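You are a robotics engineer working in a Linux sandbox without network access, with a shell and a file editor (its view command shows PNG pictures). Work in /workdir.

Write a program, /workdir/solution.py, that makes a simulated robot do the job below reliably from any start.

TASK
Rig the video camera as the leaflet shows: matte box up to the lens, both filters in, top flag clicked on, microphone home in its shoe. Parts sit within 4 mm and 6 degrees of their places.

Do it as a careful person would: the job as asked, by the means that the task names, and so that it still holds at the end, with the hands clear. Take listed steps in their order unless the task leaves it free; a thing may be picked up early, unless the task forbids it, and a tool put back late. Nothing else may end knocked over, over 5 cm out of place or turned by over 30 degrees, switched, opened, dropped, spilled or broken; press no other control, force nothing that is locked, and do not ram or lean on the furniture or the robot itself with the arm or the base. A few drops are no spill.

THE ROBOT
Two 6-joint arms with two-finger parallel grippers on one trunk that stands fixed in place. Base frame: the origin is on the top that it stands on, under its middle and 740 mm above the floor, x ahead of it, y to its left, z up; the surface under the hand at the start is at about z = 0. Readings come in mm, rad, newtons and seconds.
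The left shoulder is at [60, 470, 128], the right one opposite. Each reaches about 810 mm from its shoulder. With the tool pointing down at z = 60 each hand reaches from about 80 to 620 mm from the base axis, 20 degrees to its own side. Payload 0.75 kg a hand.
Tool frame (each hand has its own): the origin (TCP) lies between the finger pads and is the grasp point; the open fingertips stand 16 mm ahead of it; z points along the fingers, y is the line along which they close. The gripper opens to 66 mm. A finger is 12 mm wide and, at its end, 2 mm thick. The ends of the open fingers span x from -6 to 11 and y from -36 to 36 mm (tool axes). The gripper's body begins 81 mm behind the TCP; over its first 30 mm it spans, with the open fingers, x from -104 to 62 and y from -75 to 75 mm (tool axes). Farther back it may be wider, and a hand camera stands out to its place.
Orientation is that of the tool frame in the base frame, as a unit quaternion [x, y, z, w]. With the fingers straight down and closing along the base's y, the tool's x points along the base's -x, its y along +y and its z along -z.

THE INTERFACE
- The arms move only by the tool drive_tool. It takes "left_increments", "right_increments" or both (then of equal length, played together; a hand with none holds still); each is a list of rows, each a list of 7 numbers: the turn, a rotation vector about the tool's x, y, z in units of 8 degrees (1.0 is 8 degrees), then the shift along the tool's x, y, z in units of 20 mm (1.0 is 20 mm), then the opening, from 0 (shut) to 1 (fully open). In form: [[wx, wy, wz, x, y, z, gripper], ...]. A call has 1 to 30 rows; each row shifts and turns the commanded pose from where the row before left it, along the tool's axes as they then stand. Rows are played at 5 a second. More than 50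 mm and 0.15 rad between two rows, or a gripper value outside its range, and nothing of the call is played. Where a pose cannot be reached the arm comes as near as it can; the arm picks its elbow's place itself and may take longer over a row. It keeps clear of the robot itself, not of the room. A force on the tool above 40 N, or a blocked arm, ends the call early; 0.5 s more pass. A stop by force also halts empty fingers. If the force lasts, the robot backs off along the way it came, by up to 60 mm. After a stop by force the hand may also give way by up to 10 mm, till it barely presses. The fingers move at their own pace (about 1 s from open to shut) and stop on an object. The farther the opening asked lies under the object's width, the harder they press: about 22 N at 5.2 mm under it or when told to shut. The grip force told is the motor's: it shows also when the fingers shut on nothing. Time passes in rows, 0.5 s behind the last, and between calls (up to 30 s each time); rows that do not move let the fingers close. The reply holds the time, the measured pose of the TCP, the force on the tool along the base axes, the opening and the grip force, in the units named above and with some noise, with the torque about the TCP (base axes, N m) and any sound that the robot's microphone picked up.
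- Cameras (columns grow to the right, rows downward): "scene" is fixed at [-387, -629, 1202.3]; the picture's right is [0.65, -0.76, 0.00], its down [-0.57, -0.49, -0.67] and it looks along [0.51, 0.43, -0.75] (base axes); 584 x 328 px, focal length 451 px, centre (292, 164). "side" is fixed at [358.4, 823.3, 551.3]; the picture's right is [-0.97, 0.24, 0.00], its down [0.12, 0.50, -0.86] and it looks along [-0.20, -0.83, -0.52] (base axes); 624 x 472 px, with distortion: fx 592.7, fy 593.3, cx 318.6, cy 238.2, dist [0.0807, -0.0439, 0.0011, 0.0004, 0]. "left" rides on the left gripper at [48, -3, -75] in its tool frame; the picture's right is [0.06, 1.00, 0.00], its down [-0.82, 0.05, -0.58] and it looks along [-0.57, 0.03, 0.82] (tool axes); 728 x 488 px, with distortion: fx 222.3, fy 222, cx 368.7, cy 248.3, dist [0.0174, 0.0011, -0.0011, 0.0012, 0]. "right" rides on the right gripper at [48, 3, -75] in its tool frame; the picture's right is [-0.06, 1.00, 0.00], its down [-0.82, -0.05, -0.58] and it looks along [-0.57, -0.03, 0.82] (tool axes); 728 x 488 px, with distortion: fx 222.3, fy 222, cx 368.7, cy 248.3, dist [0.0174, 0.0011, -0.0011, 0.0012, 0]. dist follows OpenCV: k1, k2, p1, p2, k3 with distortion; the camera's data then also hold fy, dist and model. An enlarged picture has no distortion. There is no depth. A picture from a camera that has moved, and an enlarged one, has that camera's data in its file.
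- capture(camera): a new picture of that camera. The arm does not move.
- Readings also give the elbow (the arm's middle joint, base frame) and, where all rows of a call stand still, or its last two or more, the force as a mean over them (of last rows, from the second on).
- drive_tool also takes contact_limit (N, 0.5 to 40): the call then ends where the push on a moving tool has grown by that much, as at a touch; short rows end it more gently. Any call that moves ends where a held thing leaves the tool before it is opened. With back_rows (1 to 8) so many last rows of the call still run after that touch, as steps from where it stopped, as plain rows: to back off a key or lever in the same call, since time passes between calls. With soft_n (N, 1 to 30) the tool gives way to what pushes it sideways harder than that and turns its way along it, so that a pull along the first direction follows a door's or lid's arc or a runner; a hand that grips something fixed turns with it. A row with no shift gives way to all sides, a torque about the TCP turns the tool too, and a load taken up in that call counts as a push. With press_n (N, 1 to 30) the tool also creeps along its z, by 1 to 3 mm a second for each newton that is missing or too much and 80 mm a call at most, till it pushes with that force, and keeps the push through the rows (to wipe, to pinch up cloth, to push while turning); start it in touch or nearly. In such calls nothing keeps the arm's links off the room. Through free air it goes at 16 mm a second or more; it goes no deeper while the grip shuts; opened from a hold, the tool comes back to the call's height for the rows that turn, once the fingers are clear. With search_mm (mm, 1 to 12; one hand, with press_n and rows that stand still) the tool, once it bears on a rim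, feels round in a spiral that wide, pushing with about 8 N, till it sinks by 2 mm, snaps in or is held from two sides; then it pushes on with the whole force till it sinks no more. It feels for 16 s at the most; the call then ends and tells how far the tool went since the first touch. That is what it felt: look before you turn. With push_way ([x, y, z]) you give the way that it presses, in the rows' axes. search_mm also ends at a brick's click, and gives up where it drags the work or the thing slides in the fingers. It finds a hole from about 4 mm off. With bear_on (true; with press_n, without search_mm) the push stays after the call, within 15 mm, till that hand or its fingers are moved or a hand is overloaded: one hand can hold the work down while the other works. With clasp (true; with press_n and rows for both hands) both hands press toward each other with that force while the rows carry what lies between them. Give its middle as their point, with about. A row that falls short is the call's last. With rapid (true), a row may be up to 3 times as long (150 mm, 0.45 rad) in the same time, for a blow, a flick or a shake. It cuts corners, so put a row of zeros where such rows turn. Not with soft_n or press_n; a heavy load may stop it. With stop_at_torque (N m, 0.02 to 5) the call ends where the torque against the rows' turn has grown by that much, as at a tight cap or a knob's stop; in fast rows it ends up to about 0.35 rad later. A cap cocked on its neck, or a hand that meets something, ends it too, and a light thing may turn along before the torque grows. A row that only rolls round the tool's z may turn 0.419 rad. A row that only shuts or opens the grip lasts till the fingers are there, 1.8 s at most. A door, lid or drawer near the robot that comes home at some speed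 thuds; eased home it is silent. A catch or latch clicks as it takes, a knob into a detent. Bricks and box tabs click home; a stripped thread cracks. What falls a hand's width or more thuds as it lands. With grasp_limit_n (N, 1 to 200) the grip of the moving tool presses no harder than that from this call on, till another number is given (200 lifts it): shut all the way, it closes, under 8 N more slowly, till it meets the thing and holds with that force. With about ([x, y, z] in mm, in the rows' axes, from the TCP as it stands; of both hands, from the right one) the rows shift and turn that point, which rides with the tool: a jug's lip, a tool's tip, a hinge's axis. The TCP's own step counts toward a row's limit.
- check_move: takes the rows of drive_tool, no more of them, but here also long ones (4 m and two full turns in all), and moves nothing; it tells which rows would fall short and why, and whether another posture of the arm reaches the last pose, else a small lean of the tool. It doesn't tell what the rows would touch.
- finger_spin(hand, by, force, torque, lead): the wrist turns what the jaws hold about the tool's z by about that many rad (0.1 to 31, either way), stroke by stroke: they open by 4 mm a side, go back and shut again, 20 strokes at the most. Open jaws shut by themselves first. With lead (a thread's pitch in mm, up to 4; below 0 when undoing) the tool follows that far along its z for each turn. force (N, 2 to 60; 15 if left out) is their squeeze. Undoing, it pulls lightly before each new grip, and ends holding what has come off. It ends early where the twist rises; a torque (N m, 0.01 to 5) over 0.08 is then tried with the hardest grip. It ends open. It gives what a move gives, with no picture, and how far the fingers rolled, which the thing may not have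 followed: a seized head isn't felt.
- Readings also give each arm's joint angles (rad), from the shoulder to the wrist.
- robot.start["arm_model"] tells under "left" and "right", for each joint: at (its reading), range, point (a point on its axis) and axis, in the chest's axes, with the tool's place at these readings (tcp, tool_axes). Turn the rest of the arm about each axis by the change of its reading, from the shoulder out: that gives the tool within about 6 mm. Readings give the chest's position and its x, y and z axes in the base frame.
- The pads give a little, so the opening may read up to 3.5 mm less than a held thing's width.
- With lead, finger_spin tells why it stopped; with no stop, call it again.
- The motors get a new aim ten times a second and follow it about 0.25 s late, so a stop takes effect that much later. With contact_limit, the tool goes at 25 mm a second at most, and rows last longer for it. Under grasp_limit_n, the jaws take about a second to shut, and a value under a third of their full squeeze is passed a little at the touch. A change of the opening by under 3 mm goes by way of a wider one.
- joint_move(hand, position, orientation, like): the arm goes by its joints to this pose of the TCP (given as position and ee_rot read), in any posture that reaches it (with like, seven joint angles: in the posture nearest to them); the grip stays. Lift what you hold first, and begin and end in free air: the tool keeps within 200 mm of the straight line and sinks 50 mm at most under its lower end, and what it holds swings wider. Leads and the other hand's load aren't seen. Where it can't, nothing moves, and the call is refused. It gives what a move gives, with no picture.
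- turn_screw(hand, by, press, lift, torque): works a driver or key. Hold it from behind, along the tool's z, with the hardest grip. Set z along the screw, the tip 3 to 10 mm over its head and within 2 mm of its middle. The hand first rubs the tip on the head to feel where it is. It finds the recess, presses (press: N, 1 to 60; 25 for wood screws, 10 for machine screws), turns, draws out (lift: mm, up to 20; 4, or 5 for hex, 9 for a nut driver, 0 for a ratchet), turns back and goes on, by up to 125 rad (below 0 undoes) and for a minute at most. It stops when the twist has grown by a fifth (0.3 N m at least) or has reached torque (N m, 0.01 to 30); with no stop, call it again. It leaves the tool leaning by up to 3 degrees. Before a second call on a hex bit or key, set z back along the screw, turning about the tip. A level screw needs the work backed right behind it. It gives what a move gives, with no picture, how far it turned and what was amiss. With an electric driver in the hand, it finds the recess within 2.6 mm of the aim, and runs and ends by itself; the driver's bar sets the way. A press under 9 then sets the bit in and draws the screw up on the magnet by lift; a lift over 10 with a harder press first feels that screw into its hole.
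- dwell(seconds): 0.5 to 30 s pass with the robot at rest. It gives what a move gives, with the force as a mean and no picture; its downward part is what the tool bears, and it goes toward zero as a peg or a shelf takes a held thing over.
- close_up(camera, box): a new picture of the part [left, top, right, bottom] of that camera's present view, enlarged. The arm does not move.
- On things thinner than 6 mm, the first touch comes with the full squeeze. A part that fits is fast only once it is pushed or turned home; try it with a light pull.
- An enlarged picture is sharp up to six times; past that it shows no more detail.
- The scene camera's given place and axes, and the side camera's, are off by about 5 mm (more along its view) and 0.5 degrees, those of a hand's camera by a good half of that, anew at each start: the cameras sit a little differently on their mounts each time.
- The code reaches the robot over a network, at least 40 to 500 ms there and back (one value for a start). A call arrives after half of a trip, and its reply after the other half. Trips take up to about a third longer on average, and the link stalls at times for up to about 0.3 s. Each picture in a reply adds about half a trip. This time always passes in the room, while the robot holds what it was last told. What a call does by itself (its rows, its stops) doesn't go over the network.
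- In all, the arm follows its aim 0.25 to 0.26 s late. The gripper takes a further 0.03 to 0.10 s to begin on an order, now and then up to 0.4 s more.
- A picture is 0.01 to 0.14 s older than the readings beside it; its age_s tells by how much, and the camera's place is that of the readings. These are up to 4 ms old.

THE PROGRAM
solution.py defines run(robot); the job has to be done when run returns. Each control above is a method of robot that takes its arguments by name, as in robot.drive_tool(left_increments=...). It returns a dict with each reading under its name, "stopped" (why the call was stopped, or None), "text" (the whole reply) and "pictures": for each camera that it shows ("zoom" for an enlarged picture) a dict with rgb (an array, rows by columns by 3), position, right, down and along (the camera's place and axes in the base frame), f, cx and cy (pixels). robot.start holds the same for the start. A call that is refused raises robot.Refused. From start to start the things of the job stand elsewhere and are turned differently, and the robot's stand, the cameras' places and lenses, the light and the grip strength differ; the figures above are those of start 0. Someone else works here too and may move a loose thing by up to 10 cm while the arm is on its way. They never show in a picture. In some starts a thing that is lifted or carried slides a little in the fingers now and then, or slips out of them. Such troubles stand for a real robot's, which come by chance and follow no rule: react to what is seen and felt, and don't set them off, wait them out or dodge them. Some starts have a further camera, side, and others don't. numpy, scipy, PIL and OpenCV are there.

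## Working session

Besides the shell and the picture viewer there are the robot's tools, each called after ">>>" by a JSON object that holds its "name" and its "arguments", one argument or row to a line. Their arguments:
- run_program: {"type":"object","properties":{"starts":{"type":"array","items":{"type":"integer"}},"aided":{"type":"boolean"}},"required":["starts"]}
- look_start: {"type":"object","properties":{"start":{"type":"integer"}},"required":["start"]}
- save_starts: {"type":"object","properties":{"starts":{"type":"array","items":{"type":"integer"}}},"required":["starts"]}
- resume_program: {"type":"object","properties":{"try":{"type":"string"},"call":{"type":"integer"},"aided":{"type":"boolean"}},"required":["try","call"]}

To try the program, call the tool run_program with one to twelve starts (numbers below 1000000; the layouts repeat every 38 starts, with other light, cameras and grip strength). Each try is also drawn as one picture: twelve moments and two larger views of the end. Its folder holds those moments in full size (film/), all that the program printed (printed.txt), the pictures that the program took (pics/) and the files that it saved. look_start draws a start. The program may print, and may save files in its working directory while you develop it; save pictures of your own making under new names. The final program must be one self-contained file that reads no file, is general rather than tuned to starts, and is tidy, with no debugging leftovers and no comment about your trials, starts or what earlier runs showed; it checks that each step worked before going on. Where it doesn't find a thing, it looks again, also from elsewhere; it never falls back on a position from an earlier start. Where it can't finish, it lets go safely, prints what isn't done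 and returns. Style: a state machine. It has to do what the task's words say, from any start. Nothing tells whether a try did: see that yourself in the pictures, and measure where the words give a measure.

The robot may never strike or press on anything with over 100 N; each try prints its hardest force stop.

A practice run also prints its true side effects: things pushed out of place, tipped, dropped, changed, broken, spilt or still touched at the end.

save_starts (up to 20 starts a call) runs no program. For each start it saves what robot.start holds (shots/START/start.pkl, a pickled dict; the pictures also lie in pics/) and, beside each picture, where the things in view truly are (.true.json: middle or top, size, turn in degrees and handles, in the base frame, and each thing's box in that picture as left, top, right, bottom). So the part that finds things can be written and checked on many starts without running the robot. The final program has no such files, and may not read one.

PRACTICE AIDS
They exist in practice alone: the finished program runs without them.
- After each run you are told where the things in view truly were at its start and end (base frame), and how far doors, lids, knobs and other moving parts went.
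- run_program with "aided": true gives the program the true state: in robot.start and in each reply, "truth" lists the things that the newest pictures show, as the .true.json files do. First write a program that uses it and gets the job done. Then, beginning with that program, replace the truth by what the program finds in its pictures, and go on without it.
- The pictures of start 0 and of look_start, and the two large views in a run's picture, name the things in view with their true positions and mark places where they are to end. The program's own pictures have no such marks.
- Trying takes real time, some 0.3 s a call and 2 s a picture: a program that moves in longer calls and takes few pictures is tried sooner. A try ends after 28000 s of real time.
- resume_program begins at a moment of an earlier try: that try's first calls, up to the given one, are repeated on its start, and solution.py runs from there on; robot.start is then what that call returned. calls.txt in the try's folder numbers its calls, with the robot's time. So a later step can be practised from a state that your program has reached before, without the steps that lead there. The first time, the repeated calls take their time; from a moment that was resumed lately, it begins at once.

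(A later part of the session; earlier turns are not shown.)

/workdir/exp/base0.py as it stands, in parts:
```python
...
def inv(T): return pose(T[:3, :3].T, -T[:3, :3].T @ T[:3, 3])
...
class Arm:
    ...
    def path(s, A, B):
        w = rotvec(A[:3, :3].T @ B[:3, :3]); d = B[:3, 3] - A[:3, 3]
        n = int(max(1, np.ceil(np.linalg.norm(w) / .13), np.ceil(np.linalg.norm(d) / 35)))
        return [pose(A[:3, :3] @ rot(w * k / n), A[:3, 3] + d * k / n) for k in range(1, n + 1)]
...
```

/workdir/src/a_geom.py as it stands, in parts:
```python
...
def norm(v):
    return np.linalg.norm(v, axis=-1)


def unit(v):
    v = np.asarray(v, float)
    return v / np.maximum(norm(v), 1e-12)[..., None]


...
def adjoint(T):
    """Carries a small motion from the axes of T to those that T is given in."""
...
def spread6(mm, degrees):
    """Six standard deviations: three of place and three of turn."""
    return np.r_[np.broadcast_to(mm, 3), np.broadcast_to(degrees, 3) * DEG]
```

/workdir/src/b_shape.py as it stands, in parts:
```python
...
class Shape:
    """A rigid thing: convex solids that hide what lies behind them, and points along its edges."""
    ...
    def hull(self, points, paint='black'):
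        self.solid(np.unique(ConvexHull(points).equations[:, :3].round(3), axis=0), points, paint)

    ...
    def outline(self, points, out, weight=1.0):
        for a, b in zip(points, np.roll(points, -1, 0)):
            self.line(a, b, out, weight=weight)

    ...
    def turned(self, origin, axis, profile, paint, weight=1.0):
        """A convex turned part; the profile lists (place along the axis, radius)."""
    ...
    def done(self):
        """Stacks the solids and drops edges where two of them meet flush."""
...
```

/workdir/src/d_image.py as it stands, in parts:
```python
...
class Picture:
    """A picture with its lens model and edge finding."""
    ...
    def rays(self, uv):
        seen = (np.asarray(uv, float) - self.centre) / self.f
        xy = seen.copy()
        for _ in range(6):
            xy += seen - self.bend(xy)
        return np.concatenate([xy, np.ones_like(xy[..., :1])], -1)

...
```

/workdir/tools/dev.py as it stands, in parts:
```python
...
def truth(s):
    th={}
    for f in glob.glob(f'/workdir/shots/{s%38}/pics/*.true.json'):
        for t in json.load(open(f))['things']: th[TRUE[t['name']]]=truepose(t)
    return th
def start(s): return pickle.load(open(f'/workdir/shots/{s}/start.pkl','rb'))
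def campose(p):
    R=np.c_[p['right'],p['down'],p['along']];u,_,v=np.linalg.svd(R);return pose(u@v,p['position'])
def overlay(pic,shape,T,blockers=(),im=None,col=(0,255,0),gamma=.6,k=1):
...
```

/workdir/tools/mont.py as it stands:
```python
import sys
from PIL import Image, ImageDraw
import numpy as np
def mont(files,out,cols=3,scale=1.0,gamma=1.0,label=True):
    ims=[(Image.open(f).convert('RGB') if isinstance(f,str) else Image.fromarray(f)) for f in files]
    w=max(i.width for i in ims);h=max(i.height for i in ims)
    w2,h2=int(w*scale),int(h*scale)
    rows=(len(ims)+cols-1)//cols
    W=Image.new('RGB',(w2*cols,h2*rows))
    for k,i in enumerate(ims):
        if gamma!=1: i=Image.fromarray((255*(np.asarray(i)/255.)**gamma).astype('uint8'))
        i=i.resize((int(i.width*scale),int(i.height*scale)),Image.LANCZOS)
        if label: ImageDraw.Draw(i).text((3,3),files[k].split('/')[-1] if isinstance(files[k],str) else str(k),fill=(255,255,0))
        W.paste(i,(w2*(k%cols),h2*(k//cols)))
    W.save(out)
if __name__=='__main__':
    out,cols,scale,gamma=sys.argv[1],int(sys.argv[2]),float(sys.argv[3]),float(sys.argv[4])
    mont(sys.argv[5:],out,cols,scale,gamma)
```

View /workdir/view/a.png

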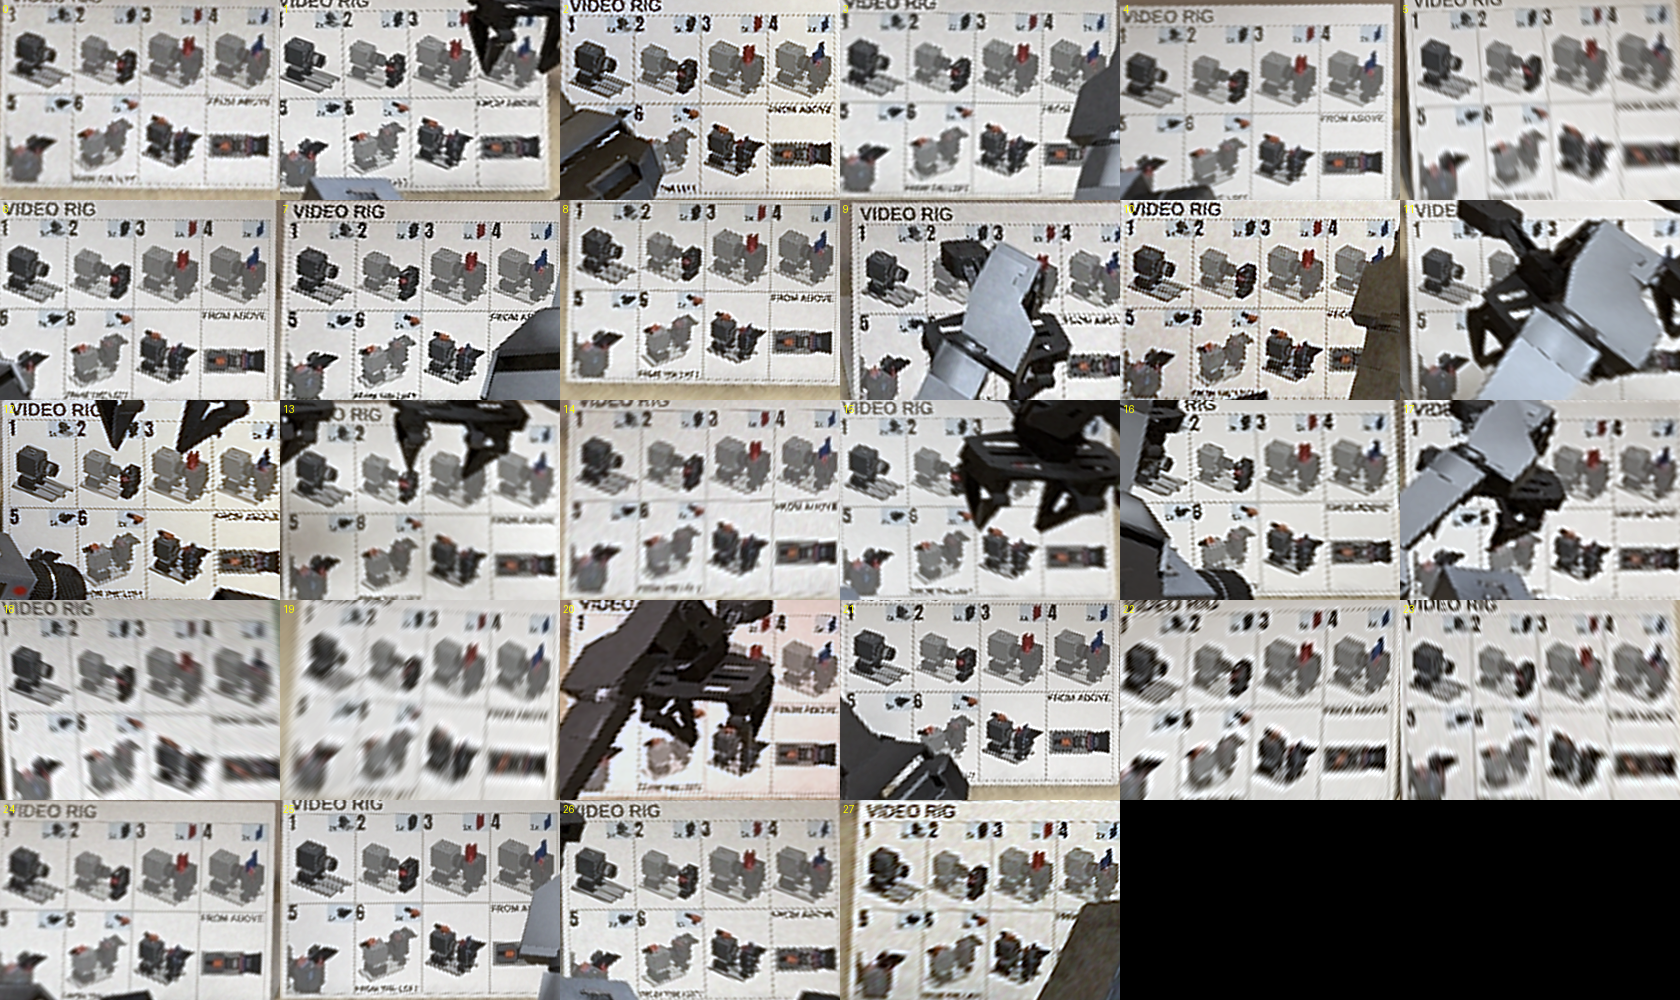

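View /workdir/view/b.png

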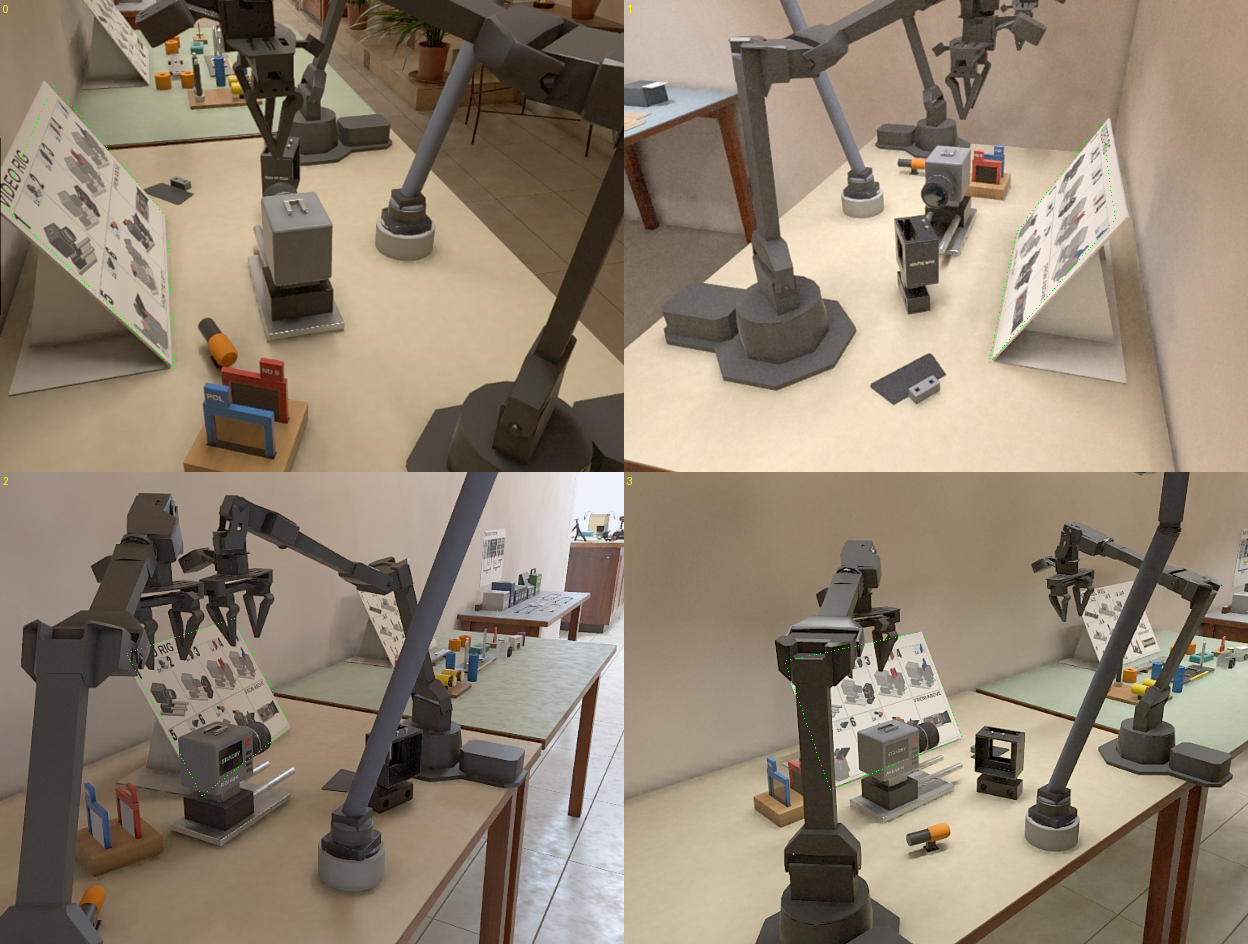

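```bash
cd /workdir; python3 tools/mont.py view/a.png 3 1.0 0.7 $(for s in 1 5 7 9 16 21 23 24 26 31; do echo shots/$s/pics/000_scene.png; done) shots/1/pics/000_side.png shots/21/pics/000_side.png
```

```text
(no output)
```

View /workdir/view/a.png

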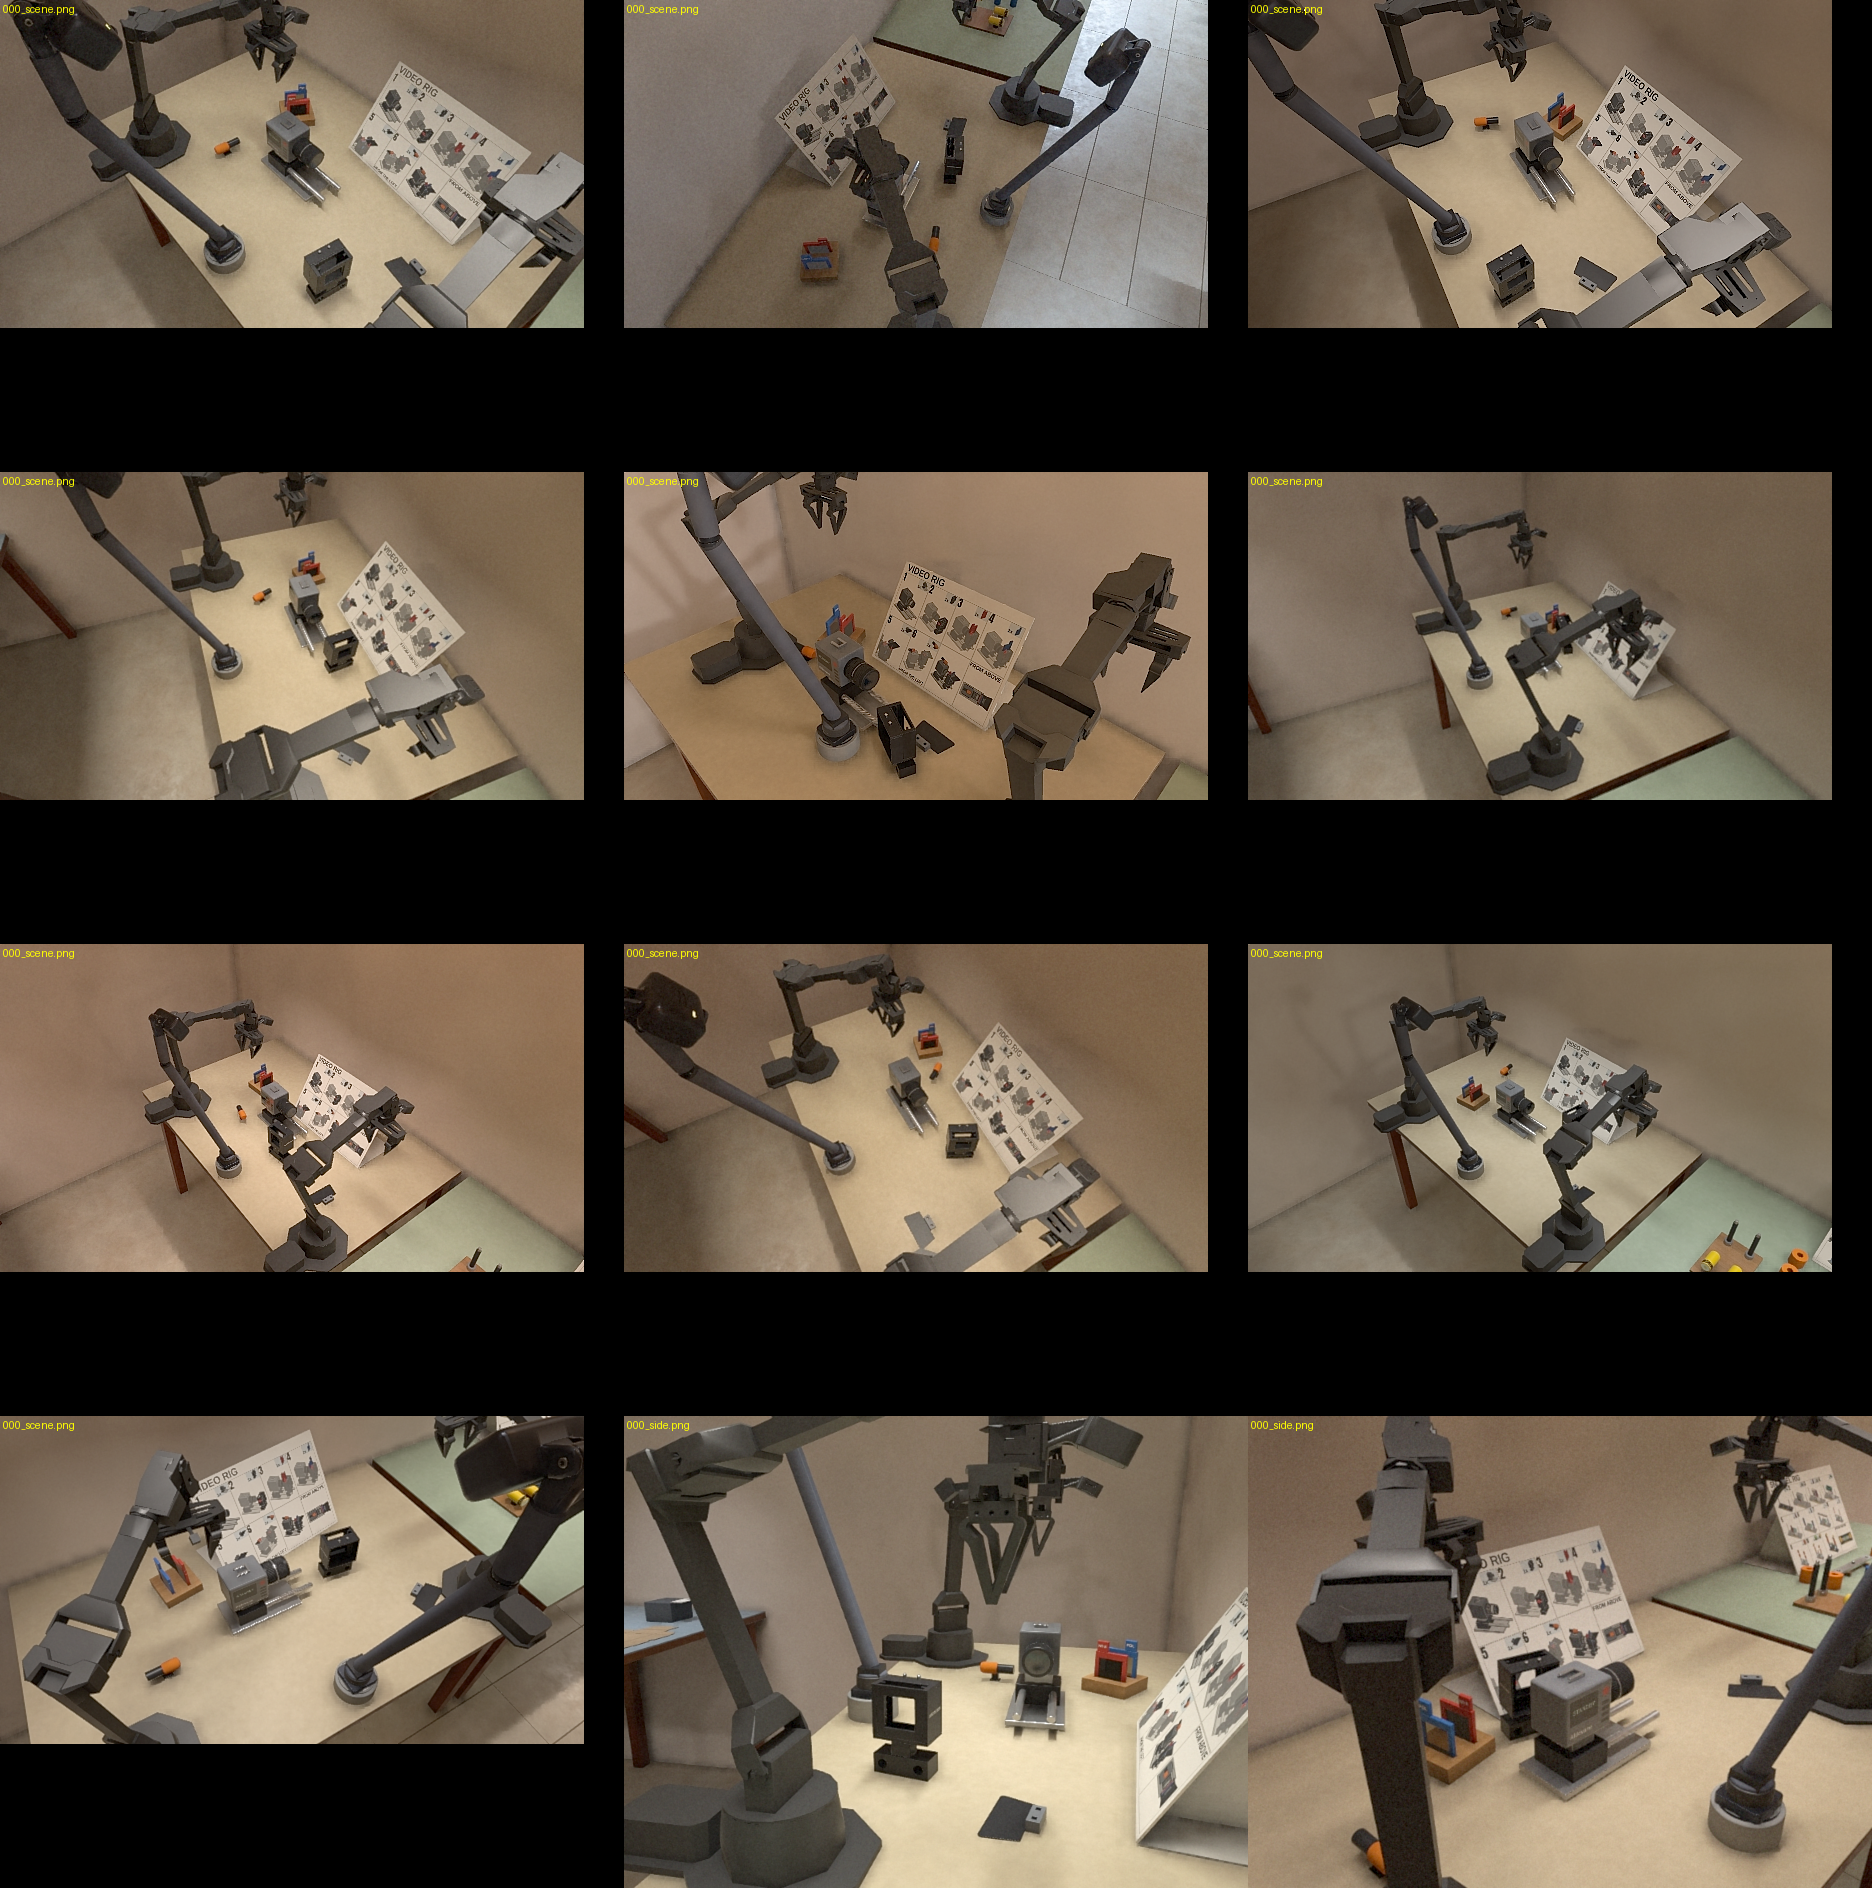

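```bash
cd /workdir; cat > /tmp/t2.py <<'E'
import sys;sys.path.insert(0,'/workdir/tools')
from dev import *
def lf(y0,z0,y1,z1):
    s=Shape();face=np.array([(-210,y0,z0),(210,y0,z0),(210,y1,z1),(-210,y1,z1)],float)
    out=unit(np.cross(face[1]-face[0],face[2]-face[1]));s.hull([*face,*(face-3*out)],'paper');s.outline(face,out,2);return s.done()
V=[]
for s in range(0,38,2):
    th=truth(s);S=start(s)
    if 'leaflet' in th:
        for c in('scene','side'):
            p=S['pictures'][c];V.append((Picture(p),inv(campose(p))@th['leaflet']))
for y1 in(45,50,55,60,65,70):
    sh=lf(-96,1,y1,265);q=[]
    for pic,T in V:
        A=adjoint(inv(T))*spread6((4,4,7),.4);f=Fit(pic,sh,T,A@A.T+np.diag(spread6(.4,(.01,.01,.3))**2),[]);q.append((f.quality,f.surprise))
    print(y1,np.median(q,0),np.mean(q,0))
ims=[]
def post(a,b,r):
    s=Shape();a=np.array(a,float);b=np.array(b,float);s.turned(a,unit(b-a),[(0,r),(norm(b-a),r)],'black');return s.done()
parts=[post((0,0,0),(0,0,105),48),post((-10,0,100),(-210,0,620),23),post((-210,0,620),(-200,0,900),25)]
for s,c in((3,'side'),(4,'side'),(5,'scene'),(21,'scene')):
    p=start(s)['pictures'][c];pic=Picture(p);im=None
    for sh in parts: im=overlay(pic,sh,inv(campose(p)),im=im)
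    ims.append(im)
mont(ims,'/workdir/view/a.png',2,1.0)
E
time python3 /tmp/t2.py; ls runs/006_start6 runs/006_start6/pics | head -20; cat runs/006_start6/calls.txt | head -5
```

```text
45 [0.79 7.71] [0.77 9.72]
50 [0.82 4.71] [0.78 5.78]
55 [0.81 3.35] [0.78 5.07]
60 [0.8  8.27] [0.77 9.45]
65 [ 0.76 17.76] [ 0.73 19.04]
70 [ 0.73 35.66] [ 0.71 31.11]
runs/006_start6:
calls.txt
film
film.png
log.pkl
pics
printed.txt
solution.py

runs/006_start6/pics:
000_left.json
000_left.png
000_right.json
000_right.png
000_scene.json
000_scene.png
000_side.json
000_side.png
001_zoom.json
001_zoom.png
1 0.2 s close_up
2 0.5 s close_up
3 0.9 s close_up
4 1.2 s close_up
5 1.6 s close_up
real	0m9.028s
user	0m8.135s
sys	0m0.790s
```

View /workdir/view/a.png

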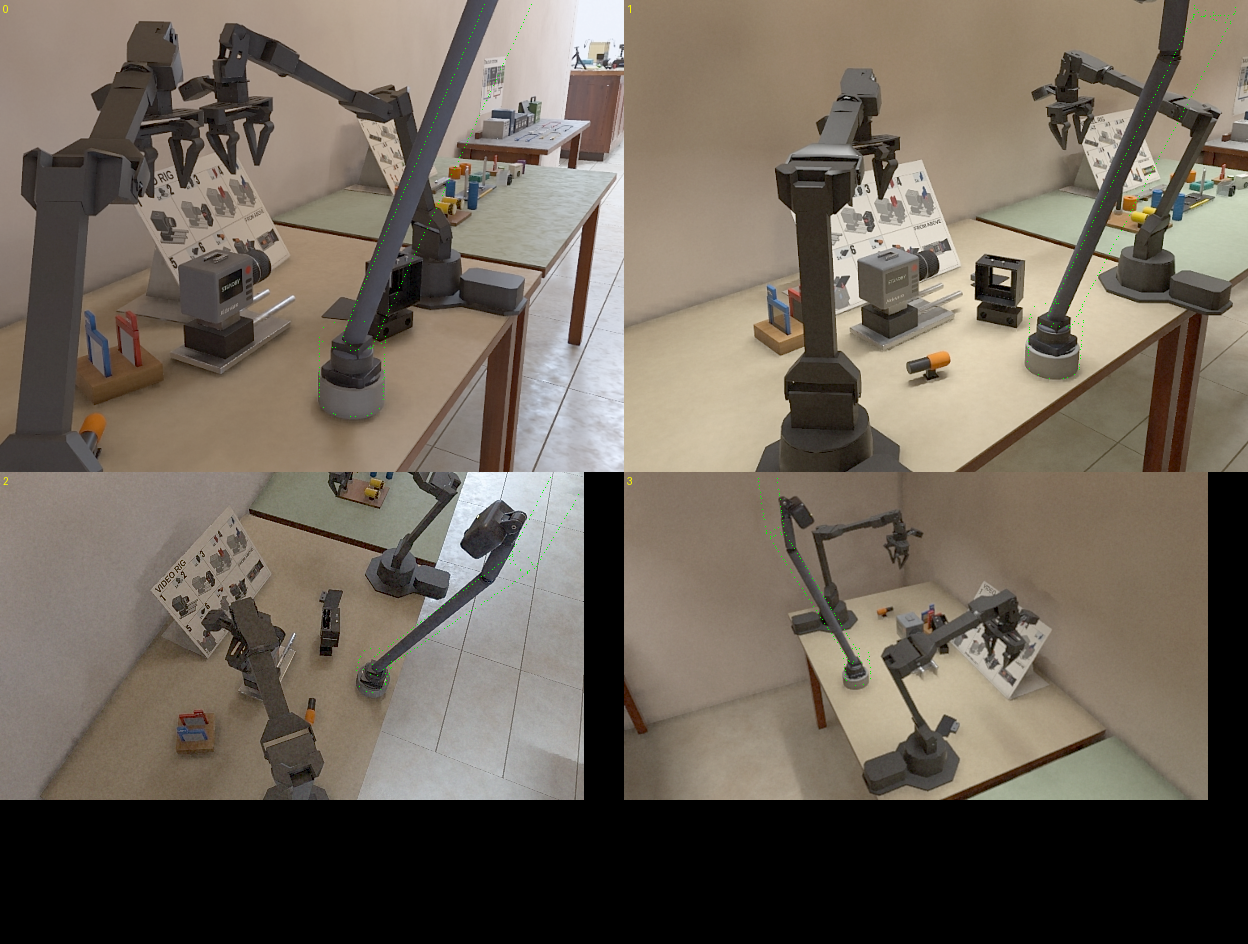

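```bash
cd /workdir; cat > /tmp/t3.py <<'E'
import sys;sys.path.insert(0,'/workdir/tools')
from dev import *
def tri(obs):
    A=np.zeros((3,3));b=np.zeros(3)
    for s,c,uv in obs:
        p=start(s)['pictures'][c];C=campose(p);d=unit(C[:3,:3]@Picture(p).rays(uv));M=np.eye(3)-np.outer(d,d);A+=M;b+=M@C[:3,3]
    return np.linalg.solve(A,b)
print(tri([(4,'side',(547,54)),(5,'scene',(490,105)),(21,'scene',(167,77))]))
print(tri([(4,'side',(435,315)),(5,'scene',(380,194)),(21,'scene',(226,187))]))
print(tri([(5,'scene',(487,56)),(21,'scene',(176,43))]),tri([(5,'scene',(517,47)),(21,'scene',(162,31))]))
for s in range(0,40,3):
    S=start(s);print(s,S['left_position'],S['right_position'],S['pictures']['scene']['position'],S['pictures']['scene']['f'],S['pictures']['left']['f'],S['chest position'])
E
python3 /tmp/t3.py; cat runs/006_start6/pics/001_zoom.json; ls runs/006_start6/pics | tail -8
```

```text
[-168.45    6.77  563.67]
[-17.     3.9   99.79]
[-129.43  -12.19  662.32] [-166.28   -9.29  701.3 ]
0 [267.8, 232.3, 321.4] [300.3, -470.4, 323.9] [-387.  -629.  1202.3] 450.6 222.3 [0.2, 0.0, 128.1]
3 [277.1, 84.1, 320.5] [268.5, -106.6, 320.8] [-422.9 -804.  1186.8] 450.6 222.3 [0.0, 0.0, 128.0]
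6 [274.8, 223.8, 322.0] [300.5, -469.3, 324.1] [-477.6 -453.7  713.6] 437.9 222.3 [0.0, 0.2, 128.1]
9 [330.6, 296.8, 321.8] [300.5, -469.7, 324.4] [  20.2 -623.3  948.2] 321.9 222.3 [-0.0, -0.0, 128.0]
12 [264.5, 118.3, 321.0] [257.2, -130.9, 320.8] [ -170.  -1027.2  1060. ] 450.6 222.3 [0.1, -0.0, 128.1]
15 [254.4, 138.7, 321.7] [265.4, -113.6, 320.9] [ -70.1  803.8 1124.5] 450.6 222.3 [-0.0, 0.1, 128.0]
18 [270.1, 103.7, 320.6] [260.6, -124.9, 321.5] [-593.4  549.  1156.4] 450.6 222.3 [-0.1, -0.0, 128.1]
21 [309.4, 282.1, 321.7] [300.3, -469.6, 324.2] [ -382.9 -1320.2  1104. ] 450.6 222.3 [0.1, -0.0, 128.0]
24 [301.1, 186.8, 321.4] [300.4, -470.4, 324.1] [  19.6 -497.8  988.6] 311.7 222.3 [0.0, -0.1, 127.8]
27 [278.5, 80.4, 320.5] [255.9, -134.0, 321.4] [602.  592.5 698.4] 436.7 222.3 [-0.0, 0.0, 127.9]
30 [269.9, 106.1, 320.9] [285.7, -59.6, 320.0] [-357.4 -646.4 1158.1] 450.6 222.3 [0.2, 0.0, 128.1]
33 [277.2, 220.6, 321.7] [300.5, -470.6, 324.0] [598.7 439.3 976.9] 315.9 222.3 [0.0, -0.0, 128.2]
36 [270.3, 229.5, 321.8] [300.4, -470.0, 324.2] [-325.3  478.3  774.6] 411.2 222.3 [0.2, 0.1, 128.0]
39 [301.7, 186.8, 348.7] [300.5, -469.9, 323.9] [ -682.3 -1090.1  1245.6] 450.6 222.3 [0.2, 0.1, 128.0]
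{"position": [-477.6, -453.7, 713.6], "right": [0.5514, -0.8342, 0.0], "down": [-0.4281, -0.283, -0.8583], "along": [0.716, 0.4733, -0.5131], "f": 1561.3, "cx": 83.4, "cy": -153.3, "age_s": 0.125}123_left.json
123_left.png
124_zoom.json
124_zoom.png
128_left.json
128_left.png
129_zoom.json
129_zoom.png
```

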